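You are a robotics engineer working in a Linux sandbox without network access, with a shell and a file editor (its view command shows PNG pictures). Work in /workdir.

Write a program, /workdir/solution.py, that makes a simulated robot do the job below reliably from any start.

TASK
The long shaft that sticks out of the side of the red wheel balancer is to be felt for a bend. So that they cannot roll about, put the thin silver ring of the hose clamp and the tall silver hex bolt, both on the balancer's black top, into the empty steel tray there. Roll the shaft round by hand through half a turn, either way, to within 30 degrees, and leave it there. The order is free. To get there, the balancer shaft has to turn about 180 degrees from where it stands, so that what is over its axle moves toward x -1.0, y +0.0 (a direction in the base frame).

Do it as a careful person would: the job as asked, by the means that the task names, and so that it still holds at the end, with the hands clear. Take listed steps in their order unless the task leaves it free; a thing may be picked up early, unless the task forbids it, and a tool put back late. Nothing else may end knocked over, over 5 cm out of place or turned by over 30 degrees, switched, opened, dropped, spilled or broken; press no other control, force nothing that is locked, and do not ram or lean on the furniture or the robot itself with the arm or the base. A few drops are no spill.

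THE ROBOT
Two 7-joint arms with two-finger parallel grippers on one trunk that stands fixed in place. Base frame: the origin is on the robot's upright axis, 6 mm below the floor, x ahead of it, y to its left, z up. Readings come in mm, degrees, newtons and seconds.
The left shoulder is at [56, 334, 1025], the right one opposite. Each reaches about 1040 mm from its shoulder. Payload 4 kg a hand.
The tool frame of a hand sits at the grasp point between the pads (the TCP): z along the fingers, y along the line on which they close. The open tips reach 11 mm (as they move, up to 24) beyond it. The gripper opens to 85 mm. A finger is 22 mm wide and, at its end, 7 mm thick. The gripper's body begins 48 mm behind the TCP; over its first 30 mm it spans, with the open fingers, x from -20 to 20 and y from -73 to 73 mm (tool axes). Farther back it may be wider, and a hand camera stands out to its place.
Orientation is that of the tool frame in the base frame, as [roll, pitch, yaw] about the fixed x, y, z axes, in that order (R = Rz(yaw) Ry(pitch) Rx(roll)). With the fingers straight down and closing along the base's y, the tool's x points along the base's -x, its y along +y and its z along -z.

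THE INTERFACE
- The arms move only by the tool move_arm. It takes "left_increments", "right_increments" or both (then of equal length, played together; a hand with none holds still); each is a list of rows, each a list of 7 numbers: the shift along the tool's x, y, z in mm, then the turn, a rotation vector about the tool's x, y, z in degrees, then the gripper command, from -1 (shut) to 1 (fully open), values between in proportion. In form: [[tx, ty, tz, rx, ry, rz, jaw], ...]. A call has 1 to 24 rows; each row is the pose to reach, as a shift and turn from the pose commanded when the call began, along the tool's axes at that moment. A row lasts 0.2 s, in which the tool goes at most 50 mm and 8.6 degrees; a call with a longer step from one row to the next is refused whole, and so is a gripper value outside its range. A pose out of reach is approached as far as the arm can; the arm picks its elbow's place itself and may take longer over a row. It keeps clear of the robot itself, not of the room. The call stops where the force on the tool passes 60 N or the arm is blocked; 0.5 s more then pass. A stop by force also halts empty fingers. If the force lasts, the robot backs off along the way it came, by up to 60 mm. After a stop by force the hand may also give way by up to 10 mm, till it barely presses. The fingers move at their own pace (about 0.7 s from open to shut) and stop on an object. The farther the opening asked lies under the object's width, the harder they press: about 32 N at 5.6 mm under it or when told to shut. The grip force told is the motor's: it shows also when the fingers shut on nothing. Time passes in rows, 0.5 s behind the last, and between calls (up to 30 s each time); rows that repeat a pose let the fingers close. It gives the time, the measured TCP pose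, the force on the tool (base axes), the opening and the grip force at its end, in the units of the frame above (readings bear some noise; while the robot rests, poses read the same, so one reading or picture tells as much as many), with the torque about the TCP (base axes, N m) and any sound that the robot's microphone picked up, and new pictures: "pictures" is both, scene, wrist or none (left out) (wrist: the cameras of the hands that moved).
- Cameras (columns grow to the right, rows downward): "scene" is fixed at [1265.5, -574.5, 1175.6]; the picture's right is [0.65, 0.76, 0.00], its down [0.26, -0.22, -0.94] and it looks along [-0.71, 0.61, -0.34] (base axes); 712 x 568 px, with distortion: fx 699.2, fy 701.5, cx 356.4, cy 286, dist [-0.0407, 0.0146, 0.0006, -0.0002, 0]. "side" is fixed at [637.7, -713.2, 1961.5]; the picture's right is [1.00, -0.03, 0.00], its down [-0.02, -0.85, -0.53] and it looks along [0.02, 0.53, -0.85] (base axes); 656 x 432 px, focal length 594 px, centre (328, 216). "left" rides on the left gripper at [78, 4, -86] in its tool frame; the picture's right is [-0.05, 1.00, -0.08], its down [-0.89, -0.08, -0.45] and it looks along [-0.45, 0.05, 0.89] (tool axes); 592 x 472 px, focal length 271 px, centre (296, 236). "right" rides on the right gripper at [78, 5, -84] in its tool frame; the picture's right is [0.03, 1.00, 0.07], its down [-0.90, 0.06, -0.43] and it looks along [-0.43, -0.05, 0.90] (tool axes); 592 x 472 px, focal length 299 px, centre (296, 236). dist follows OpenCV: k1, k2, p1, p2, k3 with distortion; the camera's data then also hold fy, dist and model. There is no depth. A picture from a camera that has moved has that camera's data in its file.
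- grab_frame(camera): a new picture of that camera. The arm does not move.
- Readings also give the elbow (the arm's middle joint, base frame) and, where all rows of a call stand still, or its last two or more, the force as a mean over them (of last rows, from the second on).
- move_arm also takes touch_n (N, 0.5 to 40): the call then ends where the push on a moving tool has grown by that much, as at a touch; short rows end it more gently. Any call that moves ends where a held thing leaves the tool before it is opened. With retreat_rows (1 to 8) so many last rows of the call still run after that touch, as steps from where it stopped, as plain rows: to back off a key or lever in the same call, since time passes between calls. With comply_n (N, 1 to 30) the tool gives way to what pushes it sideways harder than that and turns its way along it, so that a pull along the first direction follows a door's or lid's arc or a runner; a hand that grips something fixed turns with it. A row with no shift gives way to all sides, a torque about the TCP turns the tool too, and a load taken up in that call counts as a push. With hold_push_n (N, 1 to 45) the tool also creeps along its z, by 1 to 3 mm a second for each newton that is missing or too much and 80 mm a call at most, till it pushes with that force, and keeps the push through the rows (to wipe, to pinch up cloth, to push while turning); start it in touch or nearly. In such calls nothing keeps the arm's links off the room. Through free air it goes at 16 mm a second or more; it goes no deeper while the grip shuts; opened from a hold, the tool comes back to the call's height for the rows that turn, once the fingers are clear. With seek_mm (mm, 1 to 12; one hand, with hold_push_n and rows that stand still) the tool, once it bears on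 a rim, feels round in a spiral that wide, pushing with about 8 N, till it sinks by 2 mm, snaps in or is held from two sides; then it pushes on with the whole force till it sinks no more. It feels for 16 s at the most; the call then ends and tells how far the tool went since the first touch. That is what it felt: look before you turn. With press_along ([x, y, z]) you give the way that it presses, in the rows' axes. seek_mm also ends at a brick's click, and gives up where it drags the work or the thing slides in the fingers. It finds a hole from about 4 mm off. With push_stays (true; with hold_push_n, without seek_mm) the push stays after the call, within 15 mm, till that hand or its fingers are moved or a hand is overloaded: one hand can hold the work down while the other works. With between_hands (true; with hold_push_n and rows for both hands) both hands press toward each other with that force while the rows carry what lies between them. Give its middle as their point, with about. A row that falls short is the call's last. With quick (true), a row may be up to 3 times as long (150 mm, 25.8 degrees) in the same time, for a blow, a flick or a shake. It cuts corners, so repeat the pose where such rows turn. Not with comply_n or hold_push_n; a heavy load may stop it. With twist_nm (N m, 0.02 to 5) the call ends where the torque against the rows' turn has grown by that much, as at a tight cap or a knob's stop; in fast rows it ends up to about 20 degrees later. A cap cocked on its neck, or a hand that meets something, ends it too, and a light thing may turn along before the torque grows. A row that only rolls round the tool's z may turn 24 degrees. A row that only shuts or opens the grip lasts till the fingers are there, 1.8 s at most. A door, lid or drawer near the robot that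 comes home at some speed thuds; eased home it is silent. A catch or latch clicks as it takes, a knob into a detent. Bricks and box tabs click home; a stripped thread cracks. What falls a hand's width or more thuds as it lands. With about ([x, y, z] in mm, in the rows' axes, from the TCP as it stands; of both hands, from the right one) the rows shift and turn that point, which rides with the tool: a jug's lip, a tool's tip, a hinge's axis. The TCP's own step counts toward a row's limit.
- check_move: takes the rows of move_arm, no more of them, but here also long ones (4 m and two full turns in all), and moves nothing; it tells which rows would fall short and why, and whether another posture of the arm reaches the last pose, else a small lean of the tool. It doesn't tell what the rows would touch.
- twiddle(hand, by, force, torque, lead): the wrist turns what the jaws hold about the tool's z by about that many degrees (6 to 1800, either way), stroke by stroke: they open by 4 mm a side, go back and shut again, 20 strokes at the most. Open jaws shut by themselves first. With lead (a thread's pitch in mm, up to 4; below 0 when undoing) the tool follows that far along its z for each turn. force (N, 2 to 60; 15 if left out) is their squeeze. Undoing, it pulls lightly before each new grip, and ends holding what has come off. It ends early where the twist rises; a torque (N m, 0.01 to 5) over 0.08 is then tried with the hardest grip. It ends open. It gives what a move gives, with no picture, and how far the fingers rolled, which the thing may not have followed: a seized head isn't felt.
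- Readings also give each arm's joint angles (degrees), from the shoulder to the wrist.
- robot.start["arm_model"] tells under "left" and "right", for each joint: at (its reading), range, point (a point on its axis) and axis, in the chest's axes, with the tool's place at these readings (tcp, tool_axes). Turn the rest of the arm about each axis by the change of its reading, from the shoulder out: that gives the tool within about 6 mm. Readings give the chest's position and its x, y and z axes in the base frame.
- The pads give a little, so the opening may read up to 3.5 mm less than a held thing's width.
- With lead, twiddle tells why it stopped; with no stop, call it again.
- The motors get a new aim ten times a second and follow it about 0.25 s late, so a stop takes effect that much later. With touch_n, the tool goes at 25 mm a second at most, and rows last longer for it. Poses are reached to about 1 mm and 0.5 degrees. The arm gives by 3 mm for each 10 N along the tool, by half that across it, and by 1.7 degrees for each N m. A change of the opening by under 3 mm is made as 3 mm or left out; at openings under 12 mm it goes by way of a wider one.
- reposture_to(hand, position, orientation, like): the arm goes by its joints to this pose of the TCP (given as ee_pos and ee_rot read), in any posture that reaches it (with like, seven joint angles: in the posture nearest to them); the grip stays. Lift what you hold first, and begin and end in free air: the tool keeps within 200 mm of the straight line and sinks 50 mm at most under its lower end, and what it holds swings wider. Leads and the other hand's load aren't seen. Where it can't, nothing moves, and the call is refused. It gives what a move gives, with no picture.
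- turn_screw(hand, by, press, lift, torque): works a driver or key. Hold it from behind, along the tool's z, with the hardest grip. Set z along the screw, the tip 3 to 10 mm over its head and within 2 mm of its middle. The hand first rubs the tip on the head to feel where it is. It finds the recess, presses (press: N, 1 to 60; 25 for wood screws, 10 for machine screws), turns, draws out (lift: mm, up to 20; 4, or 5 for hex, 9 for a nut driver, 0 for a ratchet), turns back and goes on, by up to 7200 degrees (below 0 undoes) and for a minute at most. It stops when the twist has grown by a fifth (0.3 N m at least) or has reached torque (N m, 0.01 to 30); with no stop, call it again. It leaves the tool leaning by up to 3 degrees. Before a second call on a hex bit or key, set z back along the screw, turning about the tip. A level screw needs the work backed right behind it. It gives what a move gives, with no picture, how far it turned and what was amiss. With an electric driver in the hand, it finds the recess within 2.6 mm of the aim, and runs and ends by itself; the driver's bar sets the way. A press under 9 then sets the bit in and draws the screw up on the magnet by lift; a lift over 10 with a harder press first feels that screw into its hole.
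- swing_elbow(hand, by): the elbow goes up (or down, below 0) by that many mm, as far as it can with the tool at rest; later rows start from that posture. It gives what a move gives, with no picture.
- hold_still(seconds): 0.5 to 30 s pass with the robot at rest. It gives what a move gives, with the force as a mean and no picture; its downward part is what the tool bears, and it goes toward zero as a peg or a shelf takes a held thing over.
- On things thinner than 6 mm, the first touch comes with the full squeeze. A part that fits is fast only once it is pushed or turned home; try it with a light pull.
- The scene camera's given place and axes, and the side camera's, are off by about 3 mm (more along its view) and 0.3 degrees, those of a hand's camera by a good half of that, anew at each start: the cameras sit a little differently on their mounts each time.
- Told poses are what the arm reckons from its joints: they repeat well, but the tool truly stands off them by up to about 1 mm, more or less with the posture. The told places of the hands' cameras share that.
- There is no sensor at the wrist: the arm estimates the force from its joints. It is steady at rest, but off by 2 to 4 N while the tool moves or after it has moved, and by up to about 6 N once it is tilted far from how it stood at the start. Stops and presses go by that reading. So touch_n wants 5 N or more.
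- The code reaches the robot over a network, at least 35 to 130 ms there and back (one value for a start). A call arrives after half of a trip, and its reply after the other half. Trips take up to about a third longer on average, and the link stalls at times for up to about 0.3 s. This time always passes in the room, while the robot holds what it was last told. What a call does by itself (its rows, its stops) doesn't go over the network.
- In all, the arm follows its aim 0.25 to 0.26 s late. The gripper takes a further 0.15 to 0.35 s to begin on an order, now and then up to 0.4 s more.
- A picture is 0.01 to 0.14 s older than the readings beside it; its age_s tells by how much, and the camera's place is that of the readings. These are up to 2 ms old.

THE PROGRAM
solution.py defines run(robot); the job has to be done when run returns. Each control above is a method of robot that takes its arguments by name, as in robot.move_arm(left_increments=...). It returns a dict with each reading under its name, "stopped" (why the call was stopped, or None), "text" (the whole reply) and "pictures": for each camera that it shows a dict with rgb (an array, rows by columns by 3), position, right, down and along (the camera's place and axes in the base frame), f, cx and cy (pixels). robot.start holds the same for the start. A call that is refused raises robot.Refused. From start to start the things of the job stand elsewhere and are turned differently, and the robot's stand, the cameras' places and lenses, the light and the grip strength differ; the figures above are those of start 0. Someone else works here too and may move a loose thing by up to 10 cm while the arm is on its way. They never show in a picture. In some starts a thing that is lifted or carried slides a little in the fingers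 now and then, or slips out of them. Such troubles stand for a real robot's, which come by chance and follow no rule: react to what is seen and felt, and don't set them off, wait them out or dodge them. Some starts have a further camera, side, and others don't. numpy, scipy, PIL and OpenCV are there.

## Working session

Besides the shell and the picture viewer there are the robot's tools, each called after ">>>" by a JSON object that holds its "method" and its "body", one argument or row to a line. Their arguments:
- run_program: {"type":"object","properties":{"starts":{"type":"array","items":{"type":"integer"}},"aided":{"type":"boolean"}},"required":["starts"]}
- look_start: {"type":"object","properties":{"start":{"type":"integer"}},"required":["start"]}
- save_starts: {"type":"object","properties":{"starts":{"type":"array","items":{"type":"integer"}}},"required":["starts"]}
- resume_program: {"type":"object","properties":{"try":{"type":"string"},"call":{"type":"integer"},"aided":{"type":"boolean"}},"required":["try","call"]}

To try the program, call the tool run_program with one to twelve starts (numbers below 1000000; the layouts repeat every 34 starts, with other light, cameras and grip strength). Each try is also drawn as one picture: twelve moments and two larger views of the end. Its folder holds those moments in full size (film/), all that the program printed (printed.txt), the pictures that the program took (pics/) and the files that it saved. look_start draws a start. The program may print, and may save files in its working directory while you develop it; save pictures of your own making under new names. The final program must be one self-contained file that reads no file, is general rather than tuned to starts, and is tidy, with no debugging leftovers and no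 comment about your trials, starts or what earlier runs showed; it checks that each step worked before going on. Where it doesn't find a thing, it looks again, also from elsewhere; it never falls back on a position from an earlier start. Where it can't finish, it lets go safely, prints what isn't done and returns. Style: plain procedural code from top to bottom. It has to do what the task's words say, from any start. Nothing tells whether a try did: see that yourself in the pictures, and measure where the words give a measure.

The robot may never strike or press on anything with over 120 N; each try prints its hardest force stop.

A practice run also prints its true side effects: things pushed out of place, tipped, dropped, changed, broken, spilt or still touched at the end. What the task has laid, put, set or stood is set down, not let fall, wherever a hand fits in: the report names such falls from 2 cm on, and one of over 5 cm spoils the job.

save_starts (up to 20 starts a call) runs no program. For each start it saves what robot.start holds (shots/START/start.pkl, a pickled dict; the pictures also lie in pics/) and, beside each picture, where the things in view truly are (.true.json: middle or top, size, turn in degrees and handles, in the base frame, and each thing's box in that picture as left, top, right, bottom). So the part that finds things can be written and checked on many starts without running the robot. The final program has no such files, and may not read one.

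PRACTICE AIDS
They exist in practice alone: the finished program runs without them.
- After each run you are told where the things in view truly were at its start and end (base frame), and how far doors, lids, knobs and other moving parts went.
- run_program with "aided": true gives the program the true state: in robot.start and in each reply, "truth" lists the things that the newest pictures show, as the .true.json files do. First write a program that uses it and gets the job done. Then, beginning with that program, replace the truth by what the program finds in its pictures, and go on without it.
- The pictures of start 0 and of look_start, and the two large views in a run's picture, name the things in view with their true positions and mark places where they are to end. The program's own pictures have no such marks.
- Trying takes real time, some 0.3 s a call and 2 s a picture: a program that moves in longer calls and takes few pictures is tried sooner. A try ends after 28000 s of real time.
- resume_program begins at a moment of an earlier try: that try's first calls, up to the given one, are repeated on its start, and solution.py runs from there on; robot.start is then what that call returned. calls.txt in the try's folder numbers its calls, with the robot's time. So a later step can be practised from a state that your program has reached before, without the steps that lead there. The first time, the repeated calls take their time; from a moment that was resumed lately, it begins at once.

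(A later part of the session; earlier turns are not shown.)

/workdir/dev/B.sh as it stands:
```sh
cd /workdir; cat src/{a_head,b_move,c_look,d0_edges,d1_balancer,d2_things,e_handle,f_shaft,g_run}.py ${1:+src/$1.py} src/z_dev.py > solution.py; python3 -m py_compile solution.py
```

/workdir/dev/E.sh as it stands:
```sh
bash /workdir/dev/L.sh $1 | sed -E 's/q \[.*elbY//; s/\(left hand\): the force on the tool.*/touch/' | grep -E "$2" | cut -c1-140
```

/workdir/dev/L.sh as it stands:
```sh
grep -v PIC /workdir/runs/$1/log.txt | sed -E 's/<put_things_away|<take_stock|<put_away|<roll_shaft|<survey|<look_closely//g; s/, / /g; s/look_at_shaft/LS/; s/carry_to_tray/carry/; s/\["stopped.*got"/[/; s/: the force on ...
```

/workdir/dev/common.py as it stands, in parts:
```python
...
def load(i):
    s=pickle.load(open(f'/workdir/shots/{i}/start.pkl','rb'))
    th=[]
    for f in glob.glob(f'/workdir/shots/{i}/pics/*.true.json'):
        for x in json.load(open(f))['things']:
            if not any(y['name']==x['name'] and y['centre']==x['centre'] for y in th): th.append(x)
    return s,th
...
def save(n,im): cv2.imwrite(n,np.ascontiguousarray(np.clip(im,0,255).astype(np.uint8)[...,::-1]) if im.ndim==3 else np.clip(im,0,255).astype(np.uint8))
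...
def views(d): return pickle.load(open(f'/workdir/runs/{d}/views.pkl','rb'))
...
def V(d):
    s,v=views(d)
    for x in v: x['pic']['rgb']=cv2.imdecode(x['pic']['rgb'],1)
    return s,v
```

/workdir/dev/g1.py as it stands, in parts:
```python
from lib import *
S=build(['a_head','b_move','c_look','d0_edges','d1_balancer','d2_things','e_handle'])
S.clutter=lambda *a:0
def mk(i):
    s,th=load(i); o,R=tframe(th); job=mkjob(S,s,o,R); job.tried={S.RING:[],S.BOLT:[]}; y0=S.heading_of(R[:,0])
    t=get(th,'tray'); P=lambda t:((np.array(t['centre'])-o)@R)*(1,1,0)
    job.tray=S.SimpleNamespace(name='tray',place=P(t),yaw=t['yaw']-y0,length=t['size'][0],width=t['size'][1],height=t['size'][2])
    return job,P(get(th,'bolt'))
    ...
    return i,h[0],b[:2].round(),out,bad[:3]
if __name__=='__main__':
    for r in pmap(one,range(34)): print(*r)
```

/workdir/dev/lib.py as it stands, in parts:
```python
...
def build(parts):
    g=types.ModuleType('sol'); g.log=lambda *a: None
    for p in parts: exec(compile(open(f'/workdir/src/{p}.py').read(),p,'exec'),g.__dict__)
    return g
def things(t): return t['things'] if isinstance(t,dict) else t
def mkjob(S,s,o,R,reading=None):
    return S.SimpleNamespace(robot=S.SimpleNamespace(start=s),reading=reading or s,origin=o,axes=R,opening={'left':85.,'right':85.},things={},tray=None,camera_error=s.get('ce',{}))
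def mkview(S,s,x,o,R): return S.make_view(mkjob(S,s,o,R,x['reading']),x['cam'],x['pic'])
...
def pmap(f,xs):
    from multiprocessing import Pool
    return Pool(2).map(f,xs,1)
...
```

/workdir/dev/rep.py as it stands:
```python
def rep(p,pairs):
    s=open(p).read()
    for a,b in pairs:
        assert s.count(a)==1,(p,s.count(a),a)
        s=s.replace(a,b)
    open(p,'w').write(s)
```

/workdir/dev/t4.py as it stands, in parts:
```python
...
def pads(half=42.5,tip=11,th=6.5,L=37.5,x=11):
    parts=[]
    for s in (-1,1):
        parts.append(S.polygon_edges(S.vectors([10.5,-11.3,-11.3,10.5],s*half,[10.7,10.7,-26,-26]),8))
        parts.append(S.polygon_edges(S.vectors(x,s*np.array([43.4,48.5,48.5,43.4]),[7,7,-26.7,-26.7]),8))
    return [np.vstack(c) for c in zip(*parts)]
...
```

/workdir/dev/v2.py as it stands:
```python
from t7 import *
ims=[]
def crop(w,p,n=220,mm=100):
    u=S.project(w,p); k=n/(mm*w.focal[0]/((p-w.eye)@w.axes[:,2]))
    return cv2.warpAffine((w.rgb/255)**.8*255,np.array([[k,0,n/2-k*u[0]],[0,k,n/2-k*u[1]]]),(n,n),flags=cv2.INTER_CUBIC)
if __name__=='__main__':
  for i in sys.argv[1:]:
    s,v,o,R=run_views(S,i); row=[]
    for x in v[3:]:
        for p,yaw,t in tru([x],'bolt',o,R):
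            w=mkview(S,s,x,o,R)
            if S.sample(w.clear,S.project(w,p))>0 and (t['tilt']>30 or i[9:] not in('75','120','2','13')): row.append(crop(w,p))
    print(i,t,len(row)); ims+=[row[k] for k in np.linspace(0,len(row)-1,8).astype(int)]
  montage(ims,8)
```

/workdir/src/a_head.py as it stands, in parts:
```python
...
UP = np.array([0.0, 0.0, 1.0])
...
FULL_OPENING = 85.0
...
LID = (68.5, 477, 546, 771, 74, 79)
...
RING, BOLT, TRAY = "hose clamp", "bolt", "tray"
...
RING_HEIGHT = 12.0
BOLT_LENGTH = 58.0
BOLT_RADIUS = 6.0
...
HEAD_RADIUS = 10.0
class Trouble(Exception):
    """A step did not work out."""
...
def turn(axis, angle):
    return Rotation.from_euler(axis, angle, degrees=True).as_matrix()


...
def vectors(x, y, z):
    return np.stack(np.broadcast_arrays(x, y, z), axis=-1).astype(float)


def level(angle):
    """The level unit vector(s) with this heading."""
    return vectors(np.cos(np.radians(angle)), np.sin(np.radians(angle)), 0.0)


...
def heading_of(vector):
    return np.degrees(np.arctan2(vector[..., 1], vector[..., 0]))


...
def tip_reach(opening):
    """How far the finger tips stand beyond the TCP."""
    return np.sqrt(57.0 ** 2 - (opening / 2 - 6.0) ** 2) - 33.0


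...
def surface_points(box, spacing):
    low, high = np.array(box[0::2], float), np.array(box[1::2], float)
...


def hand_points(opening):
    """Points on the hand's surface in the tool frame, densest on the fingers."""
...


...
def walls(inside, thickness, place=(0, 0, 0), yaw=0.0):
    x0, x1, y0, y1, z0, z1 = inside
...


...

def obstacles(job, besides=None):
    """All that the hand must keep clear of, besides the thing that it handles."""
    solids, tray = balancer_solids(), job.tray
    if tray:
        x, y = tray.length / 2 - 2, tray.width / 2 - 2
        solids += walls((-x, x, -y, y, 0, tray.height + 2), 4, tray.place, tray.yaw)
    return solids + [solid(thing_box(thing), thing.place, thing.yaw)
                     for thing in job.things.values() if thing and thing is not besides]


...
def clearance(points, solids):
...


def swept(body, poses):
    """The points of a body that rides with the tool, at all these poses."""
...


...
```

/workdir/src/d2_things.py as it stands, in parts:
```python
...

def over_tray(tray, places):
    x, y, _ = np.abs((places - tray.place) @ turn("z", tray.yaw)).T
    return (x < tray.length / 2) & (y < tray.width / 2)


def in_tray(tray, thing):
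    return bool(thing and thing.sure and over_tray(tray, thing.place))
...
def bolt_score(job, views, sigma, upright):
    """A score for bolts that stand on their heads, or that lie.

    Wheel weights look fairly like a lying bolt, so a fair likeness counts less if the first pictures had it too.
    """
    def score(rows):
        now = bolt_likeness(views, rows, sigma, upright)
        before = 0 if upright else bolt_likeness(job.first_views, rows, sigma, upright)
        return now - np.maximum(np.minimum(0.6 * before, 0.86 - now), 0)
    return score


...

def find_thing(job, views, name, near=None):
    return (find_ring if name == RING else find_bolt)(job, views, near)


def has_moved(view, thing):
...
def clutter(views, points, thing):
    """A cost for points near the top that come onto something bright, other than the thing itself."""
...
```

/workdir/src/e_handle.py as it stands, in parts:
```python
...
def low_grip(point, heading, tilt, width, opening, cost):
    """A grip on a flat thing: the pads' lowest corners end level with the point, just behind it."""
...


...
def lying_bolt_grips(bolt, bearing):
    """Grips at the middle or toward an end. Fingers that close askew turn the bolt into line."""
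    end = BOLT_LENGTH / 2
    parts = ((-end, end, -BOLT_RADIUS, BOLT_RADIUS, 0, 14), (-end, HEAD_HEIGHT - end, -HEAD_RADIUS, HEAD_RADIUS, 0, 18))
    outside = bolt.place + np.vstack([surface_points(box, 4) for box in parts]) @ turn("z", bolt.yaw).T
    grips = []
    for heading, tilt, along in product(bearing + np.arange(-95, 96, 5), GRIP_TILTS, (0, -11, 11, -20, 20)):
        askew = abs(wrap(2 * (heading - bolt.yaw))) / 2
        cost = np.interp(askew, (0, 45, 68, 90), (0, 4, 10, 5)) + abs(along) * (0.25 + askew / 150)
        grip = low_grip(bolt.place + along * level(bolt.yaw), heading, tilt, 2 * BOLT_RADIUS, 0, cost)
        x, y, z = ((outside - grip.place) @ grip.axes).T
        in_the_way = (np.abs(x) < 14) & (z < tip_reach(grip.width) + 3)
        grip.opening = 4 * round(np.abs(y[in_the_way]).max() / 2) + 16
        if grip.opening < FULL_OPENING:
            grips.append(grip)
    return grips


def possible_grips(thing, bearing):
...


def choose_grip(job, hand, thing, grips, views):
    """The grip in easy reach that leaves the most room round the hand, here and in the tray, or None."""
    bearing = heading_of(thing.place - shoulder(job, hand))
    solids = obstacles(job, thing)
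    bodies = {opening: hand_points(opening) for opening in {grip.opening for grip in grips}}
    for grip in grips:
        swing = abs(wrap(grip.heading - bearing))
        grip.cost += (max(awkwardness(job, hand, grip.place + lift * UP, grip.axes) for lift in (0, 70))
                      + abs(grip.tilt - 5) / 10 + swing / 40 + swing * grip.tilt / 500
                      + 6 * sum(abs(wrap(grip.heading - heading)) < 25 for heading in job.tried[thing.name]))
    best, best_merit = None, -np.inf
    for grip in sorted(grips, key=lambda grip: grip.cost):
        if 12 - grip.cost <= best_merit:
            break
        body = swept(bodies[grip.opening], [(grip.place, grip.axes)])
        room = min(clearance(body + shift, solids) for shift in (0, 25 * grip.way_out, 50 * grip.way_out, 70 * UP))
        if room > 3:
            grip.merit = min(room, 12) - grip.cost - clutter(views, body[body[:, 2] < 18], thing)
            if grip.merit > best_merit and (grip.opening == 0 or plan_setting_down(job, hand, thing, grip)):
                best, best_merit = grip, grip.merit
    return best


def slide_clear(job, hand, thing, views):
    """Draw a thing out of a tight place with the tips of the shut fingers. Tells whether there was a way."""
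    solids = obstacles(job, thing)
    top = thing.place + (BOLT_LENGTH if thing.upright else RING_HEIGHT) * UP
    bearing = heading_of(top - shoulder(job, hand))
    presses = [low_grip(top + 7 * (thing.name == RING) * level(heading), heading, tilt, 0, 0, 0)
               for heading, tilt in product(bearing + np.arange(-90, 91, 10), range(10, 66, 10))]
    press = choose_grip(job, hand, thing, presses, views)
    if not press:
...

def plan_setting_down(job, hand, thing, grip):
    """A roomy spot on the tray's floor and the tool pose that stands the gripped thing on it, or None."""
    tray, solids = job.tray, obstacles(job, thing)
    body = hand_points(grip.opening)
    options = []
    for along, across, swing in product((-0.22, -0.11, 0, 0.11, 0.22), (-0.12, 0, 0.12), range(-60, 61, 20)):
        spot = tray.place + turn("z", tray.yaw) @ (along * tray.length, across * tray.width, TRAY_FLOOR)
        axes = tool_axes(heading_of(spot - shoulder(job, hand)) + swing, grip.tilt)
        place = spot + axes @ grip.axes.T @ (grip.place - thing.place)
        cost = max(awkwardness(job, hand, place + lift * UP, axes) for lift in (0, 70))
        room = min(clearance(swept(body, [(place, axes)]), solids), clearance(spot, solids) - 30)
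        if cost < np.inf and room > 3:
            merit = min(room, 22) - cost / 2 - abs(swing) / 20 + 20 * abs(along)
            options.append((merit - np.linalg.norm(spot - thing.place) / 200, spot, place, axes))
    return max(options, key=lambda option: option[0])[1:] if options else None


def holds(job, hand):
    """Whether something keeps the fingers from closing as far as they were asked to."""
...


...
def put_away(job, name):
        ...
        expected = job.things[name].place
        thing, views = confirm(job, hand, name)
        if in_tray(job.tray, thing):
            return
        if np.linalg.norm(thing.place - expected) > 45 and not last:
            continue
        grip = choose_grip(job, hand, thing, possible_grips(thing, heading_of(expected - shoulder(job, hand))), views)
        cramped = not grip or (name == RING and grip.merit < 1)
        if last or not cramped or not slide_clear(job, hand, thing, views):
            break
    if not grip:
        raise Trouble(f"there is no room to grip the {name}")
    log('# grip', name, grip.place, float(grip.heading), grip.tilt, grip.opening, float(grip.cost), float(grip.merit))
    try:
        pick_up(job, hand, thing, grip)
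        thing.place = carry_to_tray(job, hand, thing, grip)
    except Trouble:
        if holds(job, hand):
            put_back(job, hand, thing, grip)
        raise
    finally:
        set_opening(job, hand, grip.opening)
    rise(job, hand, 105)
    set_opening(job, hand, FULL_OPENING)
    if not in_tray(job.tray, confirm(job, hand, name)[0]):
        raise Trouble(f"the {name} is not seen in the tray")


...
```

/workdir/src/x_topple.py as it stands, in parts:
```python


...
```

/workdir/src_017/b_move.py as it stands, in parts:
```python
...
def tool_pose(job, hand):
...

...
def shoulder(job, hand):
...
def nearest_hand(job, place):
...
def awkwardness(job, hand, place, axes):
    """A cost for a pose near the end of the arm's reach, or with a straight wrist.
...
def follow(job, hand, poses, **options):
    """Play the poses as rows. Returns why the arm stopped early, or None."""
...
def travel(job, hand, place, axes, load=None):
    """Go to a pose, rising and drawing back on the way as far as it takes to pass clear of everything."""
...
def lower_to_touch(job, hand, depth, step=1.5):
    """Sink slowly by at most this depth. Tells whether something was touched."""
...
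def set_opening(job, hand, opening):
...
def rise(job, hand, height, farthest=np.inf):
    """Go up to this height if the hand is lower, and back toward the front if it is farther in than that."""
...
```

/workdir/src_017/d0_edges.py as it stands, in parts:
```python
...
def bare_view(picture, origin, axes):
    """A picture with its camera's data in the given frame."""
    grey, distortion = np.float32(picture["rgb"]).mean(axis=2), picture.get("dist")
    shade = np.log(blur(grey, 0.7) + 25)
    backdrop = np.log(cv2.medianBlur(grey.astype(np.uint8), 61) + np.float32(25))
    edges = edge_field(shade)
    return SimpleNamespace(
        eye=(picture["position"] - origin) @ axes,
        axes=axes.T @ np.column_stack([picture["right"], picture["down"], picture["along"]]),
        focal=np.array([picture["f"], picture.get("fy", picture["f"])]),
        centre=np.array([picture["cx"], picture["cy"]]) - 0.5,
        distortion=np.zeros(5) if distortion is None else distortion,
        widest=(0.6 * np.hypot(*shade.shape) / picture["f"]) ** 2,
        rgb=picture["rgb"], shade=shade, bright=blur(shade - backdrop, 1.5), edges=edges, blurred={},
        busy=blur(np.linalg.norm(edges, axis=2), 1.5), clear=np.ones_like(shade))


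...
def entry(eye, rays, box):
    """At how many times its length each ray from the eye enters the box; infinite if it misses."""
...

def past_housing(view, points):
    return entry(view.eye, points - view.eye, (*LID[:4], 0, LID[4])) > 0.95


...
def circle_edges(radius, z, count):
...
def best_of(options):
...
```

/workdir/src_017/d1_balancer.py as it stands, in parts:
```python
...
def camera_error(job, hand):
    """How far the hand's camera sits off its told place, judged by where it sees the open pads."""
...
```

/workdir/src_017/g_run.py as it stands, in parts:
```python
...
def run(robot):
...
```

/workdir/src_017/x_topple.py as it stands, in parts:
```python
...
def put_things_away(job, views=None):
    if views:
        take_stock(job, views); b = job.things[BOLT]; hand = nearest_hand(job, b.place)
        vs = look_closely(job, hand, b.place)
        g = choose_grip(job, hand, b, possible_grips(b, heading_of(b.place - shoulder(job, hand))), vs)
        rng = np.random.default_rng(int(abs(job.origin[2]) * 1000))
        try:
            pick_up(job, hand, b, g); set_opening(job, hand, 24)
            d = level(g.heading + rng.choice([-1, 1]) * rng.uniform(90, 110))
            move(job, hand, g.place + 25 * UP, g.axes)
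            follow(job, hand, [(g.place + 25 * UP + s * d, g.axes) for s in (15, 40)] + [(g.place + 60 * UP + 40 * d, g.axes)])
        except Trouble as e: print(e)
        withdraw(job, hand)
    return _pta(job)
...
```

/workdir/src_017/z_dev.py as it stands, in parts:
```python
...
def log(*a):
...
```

View /tmp/a.png

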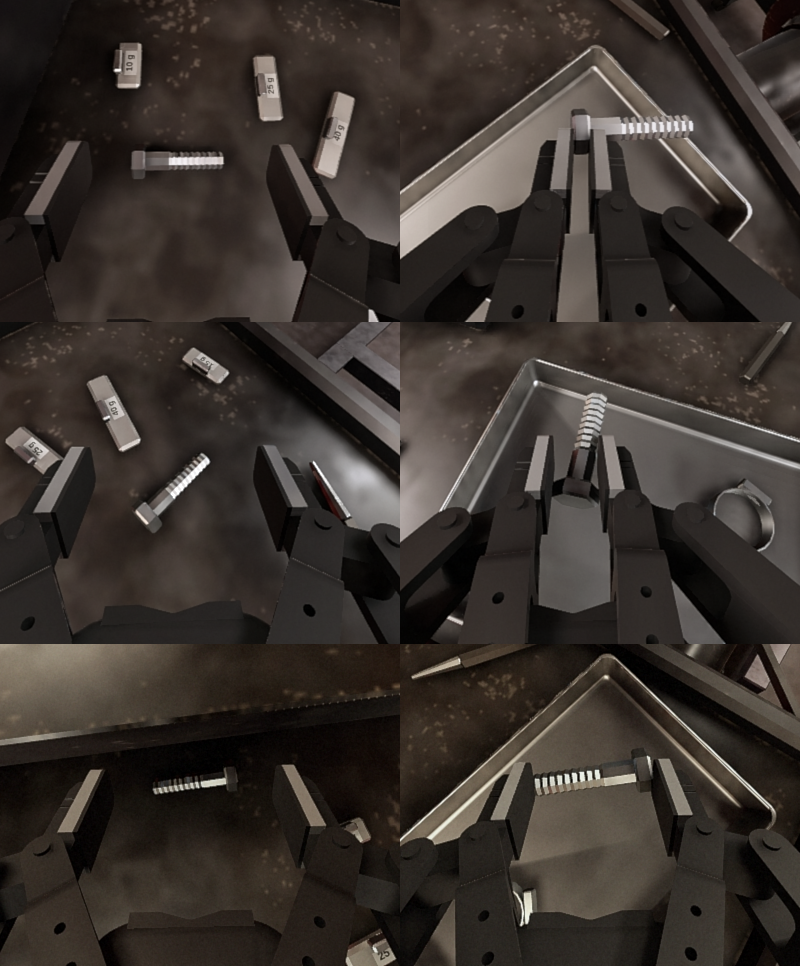

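```bash
cd /workdir && python3 - <<'E'
import sys; sys.path.insert(0,'dev')
from rep import rep
rep('src/e_handle.py',[('''    """Grips at the middle or toward an end. Fingers that close askew turn the bolt into line."""''',
'''    """Grips across the bolt or from end to end. Fingers that close askew turn it into line."""'''),
('''        grip = low_grip(bolt.place + along * level(bolt.yaw), heading, tilt, 2 * BOLT_RADIUS, 0, cost)
''','''        width = np.interp(askew, (60, 75), (2 * BOLT_RADIUS, BOLT_LENGTH))
        grip = low_grip(bolt.place + along * level(bolt.yaw) + 4 * level(heading), heading, tilt, width, 0, cost)
'''),
('(z < tip_reach(grip.width) + 3)','(z < tip_reach(0) + 3)'),
('''def choose_grip(job''','''def jaws_close_freely(grip, solids):
    """Whether none of the solids stands between the open pads."""
    tip = tip_reach(grip.width)
    gap = surface_points((-11, 11, -grip.opening / 2, grip.opening / 2, tip - 38, tip), 3)
    return clearance(swept(gap, [(grip.place, grip.axes)]), solids) > 0


def choose_grip(job'''),
('        if room > 3:\n            grip.merit','        if room > 3 and jaws_close_freely(grip, solids):\n            grip.merit'),
('''    except Trouble:
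        if holds(job, hand):
''','''    except Trouble:
        # A stop may have halted the fingers part way; let them finish before judging the hold.
        set_opening(job, hand, job.opening[hand])
        if holds(job, hand):
''')])
E
```

```text
(no output)
```

```bash
tail -6 /tmp/bash_jobs.1000/8ae1e5d65885/stdout; cd /workdir; python3 -c "
import numpy as np
np.set_printoptions(precision=2,suppress=True,linewidth=150)
A=np.load('/tmp/H.npy'); print(A[(A[:,6]>5)&(A[:,5]>.52)])"
```

```text
0.90 0.78 0.83 0.77 0.84 0.83 0.88 0.92 0.80 0.85 0.66 0.83 0.85 0.81 0.83 0.82 0.85 0.80 0.85 0.85 0.79 0.77 0.76 0.73 0.75 0.72 0.75 0.88 0.80 0.90 0.81 0.89 0.86 0.82 0.89 0.86 0.80 0.92 0.87 0.76 
no bolt near [0.56 0.53 0.52 0.51 0.49 0.48 0.48 0.47 0.46 0.46 0.46 0.46] 99
0 1 80 81 sure 75 false [0.66]
0 0 62 62 sure 62 false []
1 1 70 81 sure 63 false [0.5  0.5  0.48 0.47 0.45 0.44 0.43 0.42]
1 0 33 34 sure 33 false [0.39]
[[  9.   105.     7.     0.     0.     0.66  31.11]
 [ 12.   154.     3.     1.     0.     0.56 315.61]
 [ 13.   147.     3.     1.     0.     0.53 272.67]]
```

```bash
cd /workdir/dev && cat > h4.py <<'E'
from g1 import *
job,b=mk(27)
bolt=S.SimpleNamespace(name=S.BOLT,place=S.vectors(339,511,0),yaw=78,upright=False); job.things={S.BOLT:bolt}
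h='left'; print(S.shoulder(job,h), job.tray)
bearing=S.heading_of(bolt.place-S.shoulder(job,h)); sol=S.obstacles(job,bolt)
for nm,pt,op in (('mid',bolt.place+12*S.UP,0),('end',bolt.place-22*S.level(78)+12*S.UP,0),('endgrip',bolt.place-22*S.level(78),30)):
  print(nm)
  for heading in range(-10,41,10):
    r=[]
    for tilt in range(40,81,5):
        g=S.low_grip(pt,heading,tilt,0,op,0)
        span=max(np.linalg.norm(g.place+l*S.UP-310*g.axes[:,2]-S.shoulder(job,h)) for l in (0,70))
        body=S.swept(S.hand_points(op),[(g.place,g.axes)])
        c=[min(S.clearance(body+sh,[s]) for sh in (0,25*S.UP,50*S.UP,70*S.UP)) for s in sol]
        r.append('%d:%d/%3d(%2d)'%(tilt,span,min(c),np.argmin(c)))
    print(heading,*r)
E
python3 h4.py
```

```text
[-582.19500547  655.30067573  259.8       ] namespace(name='tray', place=array([-18.2212018 , 388.38767721,   0.        ]), yaw=np.float64(103.6598082540901), length=226.0, width=149.0, height=36.0)
mid
-10 40:726/-22( 2) 45:703/-17( 0) 50:682/-19( 0) 55:665/-20( 0) 60:650/-26( 0) 65:640/-33( 0) 70:632/-37( 0) 75:629/-38( 0) 80:629/-38( 0)
0 40:730/-18( 2) 45:707/-10( 0) 50:686/-14( 0) 55:669/-20( 0) 60:655/-26( 0) 65:645/-31( 0) 70:638/-31( 0) 75:635/-31( 0) 80:635/-31( 0)
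10 40:741/-22( 2) 45:720/-10( 2) 50:700/-14( 0) 55:685/-17( 0) 60:672/-17( 0) 65:663/-16( 0) 70:657/-16( 0) 75:654/-16( 0) 80:655/-15( 0)
20 40:759/-25( 2) 45:741/-13( 2) 50:724/ -5( 0) 55:710/ -5( 0) 60:699/ -3( 0) 65:692/ -3( 0) 70:687/ -1( 0) 75:686/ -1( 1) 80:687/ -2( 1)
30 40:784/-27( 2) 45:768/-16( 2) 50:754/ -6( 2) 55:744/  1( 1) 60:736/  2( 1) 65:730/  6( 1) 70:727/  9( 1) 75:727/ 10( 1) 80:729/  0(11)
40 40:814/-29( 2) 45:802/-19( 2) 50:791/-10( 2) 55:783/ -1( 2) 60:778/  8( 2) 65:775/ 18( 2) 70:774/ 25( 1) 75:775/ 24(11) 80:778/  0(11)
end
-10 40:726/-17( 2) 45:702/ -8( 0) 50:681/-14( 0) 55:664/-20( 0) 60:649/-21( 0) 65:639/-24( 0) 70:631/-27( 0) 75:628/-29( 0) 80:628/-29( 0)
0 40:730/-13( 2) 45:707/ -8( 0) 50:687/ -9( 0) 55:670/ -9( 0) 60:656/ -9( 0) 65:646/ -9( 0) 70:639/ -9( 0) 75:635/ -9( 0) 80:636/ -9( 0)
10 40:742/-15( 2) 45:721/ -5( 2) 50:702/ -1( 1) 55:687/  0( 1) 60:674/ -2( 1) 65:665/ -1( 1) 70:659/  0( 1) 75:657/  0( 1) 80:658/ -1( 1)
20 40:761/-18( 2) 45:743/ -9( 2) 50:726/  2( 2) 55:713/  7( 1) 60:703/  9( 1) 65:696/ 11( 1) 70:691/ 13( 1) 75:690/ 14( 1) 80:691/ -1(11)
30 40:787/-22( 2) 45:772/-12( 2) 50:758/ -1( 2) 55:748/  8( 2) 60:740/ 20( 2) 65:735/ 27( 1) 70:732/ 30( 1) 75:732/ 18(11) 80:735/ -1(11)
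40 40:817/-24( 2) 45:806/-15( 2) 50:795/ -5( 2) 55:788/  3( 2) 60:783/ 14( 2) 65:780/ 26( 2) 70:780/ 38( 2) 75:781/ 21(11) 80:785/ -1(11)
endgrip
-10 40:724/-17( 2) 45:701/-19( 0) 50:681/-20( 0) 55:665/-22( 0) 60:651/-25( 0) 65:641/-28( 0) 70:634/-28( 0) 75:631/-28( 0) 80:632/-29( 0)
0 40:729/-13( 2) 45:706/ -9( 0) 50:686/ -9( 0) 55:671/ -9( 0) 60:657/ -9( 0) 65:647/ -9( 0) 70:641/ -9( 0) 75:638/ -9( 0) 80:640/ -9( 0)
10 40:741/-15( 2) 45:720/ -5( 2) 50:702/ -2( 1) 55:688/ -1( 1) 60:676/  0( 1) 65:667/  0( 1) 70:662/ -1( 1) 75:660/ -1( 1) 80:661/ -1(11)
20 40:760/-18( 2) 45:742/ -9( 2) 50:726/  2( 2) 55:714/  9( 1) 60:704/ 10( 1) 65:697/ 11( 1) 70:693/ 12( 1) 75:692/  7(11) 80:695/ -1(11)
30 40:786/-22( 2) 45:771/-12( 2) 50:758/ -1( 2) 55:749/  8( 2) 60:741/ 20( 2) 65:737/ 27( 1) 70:734/ 29( 1) 75:735/  8(11) 80:738/ -1(11)
40 40:816/-23( 2) 45:805/-15( 2) 50:795/ -5( 2) 55:789/  3( 2) 60:784/ 14( 2) 65:782/ 26( 2) 70:782/ 35(11) 75:783/ 11(11) 80:787/ -1( 9)
```

```bash
cd /workdir && python3 - <<'E'
import re
s=open('src/e_handle.py').read()
a=s.index('def slide_clear'); b=s.index('def plan_setting_down')
s=s[:a]+'''def plan_slide(job, hand, thing, views):
    """The tool poses that press on a thing with the shut fingers' tips and draw it to a roomier place, or None."""
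    solids = obstacles(job, thing)
    top = thing.place + (BOLT_LENGTH if thing.upright else RING_HEIGHT) * UP
    bearing = heading_of(top - shoulder(job, hand))
    spots, directions = [top], np.arange(0, 360, 15)
    if thing.name == RING:
        edge = top + circle_edges(thing.radius, 0, 36)[0]
    elif thing.upright:
        edge = top + circle_edges(HEAD_RADIUS, 0, 36)[0]
    else:
        # Drawn sideways, a lying bolt would roll out from under the fingers.
        spots, directions = top + np.outer((0, -18, 20), level(thing.yaw)), thing.yaw + np.array([0, 180])
        edge = top + np.outer(np.linspace(-0.5, 0.5, 7) * BOLT_LENGTH, level(thing.yaw))
    presses = [low_grip(spot + 7 * level(heading), heading, tilt, 0, 0, 0)
               for spot, heading, tilt in product(spots, bearing + np.arange(-90, 91, 5), range(10, 66, 10))]
    press = choose_grip(job, hand, thing, presses, views)
    if not press:
        return None
    options = [(0, None)]
    for shift in 35 * level(directions):
        way = [(press.place + share * shift, press.axes) for share in np.linspace(0, 1, 18)]
        if clearance(swept(hand_points(0), way[::4]), solids) > 3 and clearance(edge + shift / 3, solids) > 0:
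            strain = awkwardness(job, hand, *way[-1]) - awkwardness(job, hand, *way[0])
            options.append((min(clearance(edge + shift, solids), 50) - 2 * clutter(views, edge + shift, thing)
                            - 2 * strain - shift @ level(bearing) / 10, way))
    return best_of(options)[1]


def slide(job, hand, thing, way):
    """Come down on the thing with shut fingers and draw it along this way."""
    start, axes = way[0]
    set_opening(job, hand, 0)
    travel(job, hand, start + 70 * UP, axes)
    if lower_to_touch(job, hand, 58, step=5) or not lower_to_touch(job, hand, 20):
        raise Trouble(f"the fingers did not come down on the {thing.name}")
    sunk = tool_pose(job, hand)[0] - start - 0.5 * UP
    follow(job, hand, [(place + sunk, axes) for place, _ in way], touch_n=20)
    rise(job, hand, 110)
    set_opening(job, hand, FULL_OPENING)


'''+s[b:]
s=s.replace('''        if last or not cramped or not slide_clear(job, hand, thing, views):
            break
''','''        way = cramped and not last and plan_slide(job, hand, thing, views)
        if not way:
            break
        slide(job, hand, thing, way)
''')
s=s.replace("low_grip(spot + 7 * level(heading), heading","low_grip(spot + (7 if thing.name == RING else 3) * level(heading), heading")
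open('src/e_handle.py','w').write(s)
E
cd dev; cat > g2.py <<'E'
from g1 import *
def one(i):
    job,b=mk(i); rng=np.random.default_rng(i); out=''; bad=[]
    for k in range(14):
        while True:
            bolt=S.SimpleNamespace(name=S.BOLT,place=b+rng.uniform(25,65)*S.level(rng.uniform(-130,130)),yaw=rng.uniform(0,360),upright=False)
            if i==27 and k==0: bolt.place=S.vectors(339,511,0); bolt.yaw=78
            if i==14 and k==0: bolt.place=S.vectors(151,348.5,0); bolt.yaw=270; job.things={S.BOLT:bolt}; break
            job.things={S.BOLT:bolt}
            if S.clearance(bolt.place+8*S.UP+np.outer([-25,0,25],S.level(bolt.yaw)),S.obstacles(job,bolt))>8: break
        for n in range(5):
            h=S.nearest_hand(job,bolt.place)
            g=S.choose_grip(job,h,bolt,S.possible_grips(bolt,S.heading_of(bolt.place-S.shoulder(job,h))),[])
            p=not g and S.plan_slide(job,h,bolt,[])
            if not p: break
            bolt.place=bolt.place+p[-1][0]-p[0][0]
        out+=str(n) if g else '-'
        if not g: bad.append([n]+np.round([*bolt.place[:2],bolt.yaw%180]).astype(int).tolist())
    return i,b[:2].round(),out,str(bad[:4]).replace(',','')
if __name__=='__main__':
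    for r in pmap(one,[0,1,9,12,14,18,19,22,23,24,25,26,27,28,29,32]): print(*r)
E
export OMP_NUM_THREADS=1; time python3 g2.py
```

```text
0 [231. 284.] -0000000000000 [[0 256 240 15]]
1 [283. 449.] 00000000000000 []
9 [196. 498.] 00-0-0-000-000 [[0 198 523 174] [0 232 517 172] [0 181 524 48] [0 241 519 96]]
12 [301. 451.] 0000000-00-000 [[0 279 510 137] [0 343 489 100]]
14 [170. 417.] 20000000000000 []
18 [247. 507.] --00-00000000- [[0 232 531 23] [0 295 525 171] [0 289 530 18] [0 296 524 147]]
19 [181. 501.] 010--000000000 [[0 192 527 165] [0 237 511 166]]
22 [232. 266.] 000-0-01000000 [[0 285 246 37] [4 184 233 4]]
23 [265. 498.] -00-0-0-----00 [[0 288 517 127] [0 292 492 109] [0 315 507 126] [0 295 517 95]]
24 [320. 446.] 000-000000-000 [[1 382 475 148] [0 375 472 111]]
25 [254. 273.] 00000000000100 []
26 [300. 486.] 0000-0-0-00-00 [[0 334 494 125] [0 330 503 92] [0 335 522 137] [0 306 513 111]]
27 [296. 483.] 1-00-000-0000- [[0 282 518 104] [0 312 519 97] [0 264 535 5] [0 328 509 112]]
28 [301. 401.] 000-00000000-0 [[0 341 362 115] [0 363 408 160]]
29 [144. 501.] 000-100-000000 [[0 132 524 160] [0 170 509 168]]
32 [129. 454.] 00000000000000 []
real	3m55.441s
user	7m27.296s
sys	0m0.228s
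```

```bash
cd /workdir && bash dev/B.sh; bash dev/E.sh 017_start197 . | grep -E '^(7[5-9]|8[0-9]) '; sed -n '105,109p' runs/018_start184/calls.txt | cut -c1-150;  sed -n '80,86p' runs/017_start197/calls.txt | cut -c1-150
```

```text
76 165.3 l pick_up [946.1 257.8 802.3] F [0.2 -0.6 0.4] w 39.6 0.0  406  
77 167.2 l set_opening<pick_up [946.2 257.9 802.4] F [0.2 -0.7 0.2] w 10.4 36.8  406  
78 169.6 l move<carry [946.7 258.4 872.5] F [0.7 0.0 -1.3] w 0.0 30.4  418 stopped in row 9 (left hand): the held thing left the tool; the c
79 171.4 l set_opening [946.6 258.6 872.6] F [0.9 -0.5 -1.3] w 40.0 0.0  418  
80 174.5 l move<rise<withdraw [806.7 242.2 965.0] F [-0.2 -0.6 0.0] w 85.3 0.1  368  
81 179.1 l park<park<withdraw [436.6 334.8 1075.6] F [0.4 -0.9 0.4] w 85.3 0.0  661  
82 182.3 l move<travel<look_at [536.2 86.3 959.9] F [-0.4 -1.0 0.1] w 85.3 0.1  610  
84 185.0 l move<travel<look_at [509.7 269.5 961.7] F [0.2 -2.3 -0.2] w 85.3 0.0  669  
86 187.7 l move<travel<look_at [486.8 447.6 961.2] F [-0.4 -0.9 0.6] w 85.3 0.1  699  
88 190.0 l move<travel<look_at [583.6 386.2 961.5] F [0.3 -0.5 0.6] w 85.3 0.1  696  
105 215.1 s move_arm
106 217.4 s move_arm
107 222.0 s reposture_to
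108 225.2 s move_arm
109 225.4 s grab_frame
80 174.5 s move_arm
81 179.1 s reposture_to
82 182.3 s move_arm
83 182.5 s grab_frame
84 185.0 s move_arm
85 185.2 s grab_frame
86 187.7 s move_arm
```

>>> {"method": "resume_program", "body": {
  "try": "runs/017_start197",
  "call": 81,
  "aided": true
}}

```text
start 197: the program ran to its end; ended at 472 s after 120 calls; force stops 0; side effects: none; picture: runs/019_start197/film.png
truly, at the start (base frame, mm): hose clamp middle [678.0, 454.0, 771.0], turned 70.0 degrees; parts tray middle [652.0, 132.0, 783.0], turned 110.0 degrees; M12 x 50 hex bolt middle [954.0, 261.0, 794.0], turned 138.0 degrees; balancer shaft middle [714.0, -262.0, 678.0], turned to -0.0 degrees (shut 0.0, open 360.0); wheel weight middle [553.0, 333.0, 772.0], turned 1.0 degrees; wheel weight middle [536.0, 287.0, 772.0], turned 9.0 degrees; wheel weight middle [543.0, 389.0, 772.0], turned 5.0 degrees; wheel weight middle [537.0, 437.0, 772.0], turned 6.0 degrees; pin punch middle [817.0, 17.0, 771.0], turned 27.0 degrees
truly, at the end (base frame, mm): hose clamp middle [672.0, 85.0, 775.0], turned 1.0 degrees; parts tray middle [652.0, 132.0, 783.0], turned 110.0 degrees; M12 x 50 hex bolt middle [673.0, 178.0, 777.0], turned -40.0 degrees; balancer shaft middle [714.0, -262.0, 678.0], turned to 186.5 degrees (shut 0.0, open 360.0); wheel weight middle [536.0, 287.0, 772.0], turned 9.0 degrees; wheel weight middle [553.0, 333.0, 772.0], turned 1.0 degrees; wheel weight middle [543.0, 389.0, 772.0], turned 5.0 degrees; wheel weight middle [537.0, 437.0, 772.0], turned 6.0 degrees
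truly, parts that move: balancer shaft turns from 0 (shut) to 360 (open) degrees: -0 at the start, -0.1 to 186.5 on the way, 186.5 at the end; balancer calibrate button slides from 0 (shut) to 4 (open) mm: -0 at the start, -0 to -0 on the way, -0 at the end; balancer spin button slides from 0 (shut) to 4 (open) mm: -0 at the start, -0 to -0 on the way, -0 at the end; balancer mode switch turns from 0 (shut) to 90 (open) degrees: -0 at the start, -0 to -0 on the way, -0 at the end; balancer power switch turns from 0 (shut) to 90 (open) degrees: 0 at the start, 0 to 0 on the way, 0 at the end
```

>>> {"method": "resume_program", "body": {
  "try": "runs/018_start184",
  "call": 107,
  "aided": true
}}

```text
start 184: the program ran to its end; ended at 1169 s after 445 calls; force stops 0; side effects: none; picture: runs/020_start184/film.png
truly, at the start (base frame, mm): hose clamp middle [730.0, 378.0, 775.0], turned -61.0 degrees; parts tray middle [716.0, 102.0, 786.0], turned 105.0 degrees; M12 x 50 hex bolt middle [864.0, 114.0, 798.0], turned -86.0 degrees; balancer shaft middle [664.0, -300.0, 682.0], turned to -0.0 degrees (shut 0.0, open 360.0); wheel weight middle [650.0, 265.0, 776.0], turned -1.0 degrees; wheel weight middle [647.0, 325.0, 776.0], turned -17.0 degrees
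truly, at the end (base frame, mm): hose clamp middle [704.0, 153.0, 779.0], turned -68.0 degrees; parts tray middle [715.0, 102.0, 786.0], turned 105.0 degrees; M12 x 50 hex bolt middle [841.0, 49.0, 777.0], turned -12.0 degrees; balancer shaft middle [664.0, -300.0, 682.0], turned to 184.7 degrees (shut 0.0, open 360.0); wheel weight middle [647.0, 325.0, 776.0], turned -17.0 degrees; wheel weight middle [657.0, 365.0, 776.0], turned 0.0 degrees; wheel weight middle [664.0, 423.0, 776.0], turned -3.0 degrees
truly, parts that move: balancer shaft turns from 0 (shut) to 360 (open) degrees: -0 at the start, -0 to 184.7 on the way, 184.7 at the end; balancer calibrate button slides from 0 (shut) to 4 (open) mm: -0 at the start, -0 to -0 on the way, -0 at the end; balancer mode switch turns from 0 (shut) to 90 (open) degrees: 0 at the start, 0 to 0 on the way, 0 at the end; balancer spin button slides from 0 (shut) to 4 (open) mm: -0 at the start, -0 to -0 on the way, -0 at the end; balancer power switch turns from 0 (shut) to 90 (open) degrees: -0 at the start, -0 to -0 on the way, -0 at the end
Looking again, since the bolt is not seen where it was expected.
Looking again, since the bolt is not seen where it was expected.
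Looking again, since the bolt is not seen where it was expected.
Looking again, since the bolt is not seen where it was expected.
Looking again, since the bolt is not seen where it was expected.
Looking again, since the bolt is not seen where it was expected.
Looking again, since the bolt is not seen where it was expected.
Looking again, since the bolt is not seen where it was expected.
Looking again, since the bolt is not seen where it was expected.
Looking again, since the bolt is not seen where it was expected.
Looking again, since the bolt is not seen where it was expected.
Looking again, since the bolt is not seen where it was expected.
Looking again, since the bolt is not seen where it was expected.
Looking again, since the bolt is not seen where it was expected.
Looking again, since the bolt is not seen where it was expected.
Looking again, since the bolt is not seen where it was expected.
Not done: the bolt is not seen in the tray.
```

```bash
cd /workdir; grep '# bolt' runs/020_start184/log.txt | head -20 | cut -c8-; bash dev/E.sh 019_start197 '# grip|# bolt|slide|set_opening<pick' | cut -c1-110; cat dev/v4.py
```

```text
0.4729786 [150.5 348.5   0.  270. ] False
0.42140436 [150.  348.5   0.   85.5] False
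0.45 [ 56.5 526.    4.    0. ] True
0.4434917 [-38.  541.5   0.    0. ] True
0.42 [335. 328.   0.   0.] True
0.43744442 [335. 326.   0.   0.] True
0.47 [-29.5 297.5   4.    0. ] True
0.4041419 [-69. 406.   0.   0.] True
0.4 [151. 373.   0.   0.] True
0.52644145 [151.  348.5   0.  270. ] False
0.44 [ 72.5 278.5   4.    0. ] True
0.44613007 [144.  334.5   0.  271.5] False
0.48 [-23.  278.5   4.    0. ] True
0.46065244 [-14. 258.   4.   0.] True
0.41 [-119.5  758.5    0.     3. ] False
0.44489196 [-56.5 703.5   0.    0. ] True
0.45 [ 84. 545.   0.   0.] True
0.35192788 [-34.5 505.5   0.   22.5] False
0.38 [107.5 391.5   4.    0. ] True
0.44836795 [150.5 349.    0.  267. ] False
# bolt 0.9444997 [339. 512.   0.  78.] False
# bolt 0.9372124 [339. 512.   0.  78.] False
28 242.9 l set_opening<slide [865.2 205.4 872.3] F [-0.2 -1.5 1.4] w 0.0 30.1  407  
29 245.0 l move<travel<slide [976.6 272.2 867.7] F [-0.6 -0.3 0.4] w 0.0 29.5  463  
30 248.1 l lower_to_touch<slide [977.1 271.9 810.1] F [1.4 0.1 0.9] w 0.0 29.3  457  
31 250.8 l lower_to_touch<slide [978.1 271.6 805.3] F [0.3 -0.8 0.6] w 0.0 30.0  455 stopped in row 10 touch
32 255.0 l slide [973.9 238.3 805.3] F [1.6 0.0 2.8] w 0.0 29.8  444  
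33 256.9 l move<rise<slide [974.0 237.1 873.6] F [0.5 -0.7 -0.4] w 0.0 29.2  449  
34 258.9 l set_opening<slide [974.1 236.7 874.5] F [0.6 -1.0 -0.2] w 85.3 0.1  449  
# bolt 0.77583885 [331.  478.    0.   76.5] False
# grip bolt [318.6 473.2  21.5] 21.09 60 76 21.5 -10.91
39 272.3 l set_opening<pick_up [866.5 205.6 870.7] F [1.0 -0.9 0.2] w 76.3 0.1  401  
46 286.1 l set_opening<pick_up [974.7 255.8 788.6] F [0.5 -1.1 2.7] w 22.3 36.8  444  
# bolt 0.746962 [  9.  431.    4.   43.5] False
# bolt 0.59493905 [  9.5 431.    4.   43.5] False
from v2 import *
def own(run):
    s,v=V(run); s['ce']={}
    for h in ('left','right'):
        job=mkjob(S,s,np.zeros(3),np.eye(3)); job.robot.grab_frame=lambda camera: s; s['ce'][h]=S.camera_error(job,h)
    return s,v,v[-1]['frame']
def finds(run,tag):
    n=0
    for l in open(f'../runs/{run}/log.txt'):
        if l[0].isdigit(): n=int(l.split()[0])
        if l.startswith('# '+tag): yield n,[float(x) for x in l.replace('[',' ').replace(']',' ').replace('True','1').replace('False','0').split()[2:]]
if __name__=='__main__':
  for a in sys.argv[1:]:
    run,k=a.split(':'); s,v,(o,R)=own(run); n,r=list(finds(run,'bolt'))[int(k)]; row=np.array([r[1:5]])
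    for x in [x for x in v if x['n']<=n][-3:]:
        w=mkview(S,s,x,o,R); p=row[0,:3]+(29 if r[5] else 8)*S.UP; im=np.ascontiguousarray(crop(w,p,230,90)); k=230/(90*w.focal[0]/((p-w.eye)@w.axes[:,2]))
        for out in S.bolt_outlines(row,r[5]>0)[:4]:
            for u in (S.project(w,out(w.eye)[0][0])-S.project(w,p))*k+115: cv2.circle(im,tuple(np.round(u).astype(int).tolist()),1,(0,255,0),-1)
        ims.append(im); print(np.round([S.edge_match(w,*out(w.eye),1)[0].mean() for out in S.bolt_outlines(row,r[5]>0)[:4]],2),end='')
    print()
  montage(ims,6)
```

```bash
cd /workdir && python3 - <<'E'
import sys; sys.path.insert(0,'dev')
from rep import rep
s=open('src/d0_edges.py').read()
s=s.replace('''def past_housing(view, points):
    return entry(view.eye, points - view.eye, (*LID[:4], 0, LID[4])) > 0.95
''','''def in_sight(view, points):
    """Whether the lines from the eye to the points get past the housing and the tray's walls."""
    rays = points - view.eye
    free = entry(view.eye, rays, (*LID[:4], 0, LID[4])) > 0.95
    if view.tray:
        at_rim = view.eye + rays * np.minimum((view.tray.height - view.eye[2]) / rays[..., 2:], 1)
        free &= over_tray(view.tray, at_rim) == over_tray(view.tray, points)
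    return free
''').replace('past_housing','in_sight').replace("clear=np.ones_like(shade))","clear=np.ones_like(shade), tray=None)")
open('src/d0_edges.py','w').write(s)
rep('src/d2_things.py',[('''def over_tray(tray, places):
    x, y, _ = np.abs((places - tray.place) @ turn("z", tray.yaw)).T
    return (x < tray.length / 2) & (y < tray.width / 2)


''',''),('''def find_thing(job, views, name, near=None):
''','''def find_thing(job, views, name, near=None):
    for view in views:
        view.tray = job.tray
''')])
rep('src/a_head.py',[('''def obstacles(job''','''def over_tray(tray, places):
    along, across = (np.abs((places - tray.place) @ level(tray.yaw + angle)) for angle in (0, 90))
    return (along < tray.length / 2) & (across < tray.width / 2)


def obstacles(job''')])
E
cd dev; cat > h5.py <<'E'
# replay the logged finds of dev runs with the current finders: old score -> new score
from lib import *
S=build(['a_head','b_move','c_look','d0_edges','d1_balancer','d2_things','e_handle'])
def one(run):
    s,v=V(run); s['ce']={}
    for h in ('left','right'):
        x=[x for x in v if x['cam']==h][0]; job=mkjob(S,s,np.zeros(3),np.eye(3),x['reading']); job.robot.grab_frame=lambda camera: {'pictures':{h:x['pic']}}; s['ce'][h]=S.camera_error(job,h)
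    o,R=v[-1]['frame']; job=mkjob(S,s,o,R); job.bad_guesses=[]; L=[]; S.log=lambda *a:L.append(a); out=[]; n=0; cache={}; seen=set()
    def grp(n):
        g=[x for x in v if x['n']<=n]; who=g[-1]['who']; g=[x for x in g[-(3 if 'closely' in who else 8):] if x['who']==who]
        for x in g:
            if x['n'] not in cache: cache[x['n']]=mkview(S,s,x,o,R)
        return [cache[x['n']] for x in g]
    for l in open(f'../runs/{run}/log.txt'):
        if l[0].isdigit(): n=int(l.split()[0])
        if l[:6] not in ('# tray','# ring','# bolt'): continue
        r=[float(x) for x in l.replace('[',' ').replace(']',' ').replace('True','1').replace('False','0').split()[2:]]; W=grp(n)
        if l[2]=='t':
            job.tray=S.SimpleNamespace(place=S.vectors(r[1],r[2],0),height=r[3],yaw=r[4],length=r[5],width=r[6])
            if not hasattr(job,'first_views'): job.first_views=W
            continue
        if (n,l[2]) in seen or len(out)>24: continue
        seen.add((n,l[2])); name=S.RING if l[2]=='r' else S.BOLT
        job.things[name]=S.find_thing(job,W,name,near=None if len(W)>3 and l[2]=='r' else S.vectors(r[1],r[2],0))
        q=L[-1]; p=q[2][:2] if name==S.BOLT else q[2:4]
        out.append((int(run[:3]),int(run[9:]),n,name==S.BOLT,len(W),r[0],q[1],np.linalg.norm(np.subtract(p,r[1:3])),S.over_tray(job.tray,S.vectors(*p,0))))
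    return out
if __name__=='__main__':
    runs=sorted(os.path.basename(os.path.dirname(f)) for a in sys.argv[1:] for f in glob.glob(f'../runs/{a}/views.pkl'))
    A=np.array(sum(pmap(one,runs),[])); np.save('/tmp/H5.npy',A); np.set_printoptions(precision=2,suppress=True,linewidth=150,threshold=9999)
    print(len(A)); print(A[(np.abs(A[:,5]-A[:,6])>.04)|((A[:,7]>3)&(A[:,5:7].max(axis=1)>.5))])
E
export OMP_NUM_THREADS=1; time python3 h5.py 020_start184 018_start184
```

```text
42
[[ 18.   184.    91.     1.     3.     0.75   0.82   0.     0.  ]
 [ 18.   184.   159.     1.     8.     0.44   0.49  39.     1.  ]
 [ 18.   184.   167.     1.     3.     0.38   0.46  49.91   1.  ]
 [ 18.   184.   185.     1.     8.     0.63   0.64 109.44   1.  ]
 [ 18.   184.   201.     1.     8.     0.61   0.57 105.32   0.  ]
 [ 20.   184.    29.     1.     3.     0.42   0.5    0.5    0.  ]
 [ 20.   184.   102.     1.     3.     0.4    0.46  69.86   1.  ]
 [ 20.   184.   153.     1.     3.     0.45   0.55  14.71   0.  ]
 [ 20.   184.   171.     1.     8.     0.48   0.53  20.36   0.  ]]
real	2m3.467s
user	3m7.269s
sys	0m2.482s
```

```bash
cd /workdir; python3 - <<'E'
import sys; sys.path.insert(0,'dev')
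from rep import rep
rep('src/x_topple.py',[("rng.choice([-1, 1]) * rng.uniform(90, 110))","(-1 if b.place[1] > 470 else rng.choice([-1, 1])) * rng.uniform(90, 110))")])
E
bash dev/B.sh x_topple; cd dev; export OMP_NUM_THREADS=1; nohup python3 h5.py '01[4-7]_*' > /tmp/h5.out 2>&1 &
```

```text
(no output)
```

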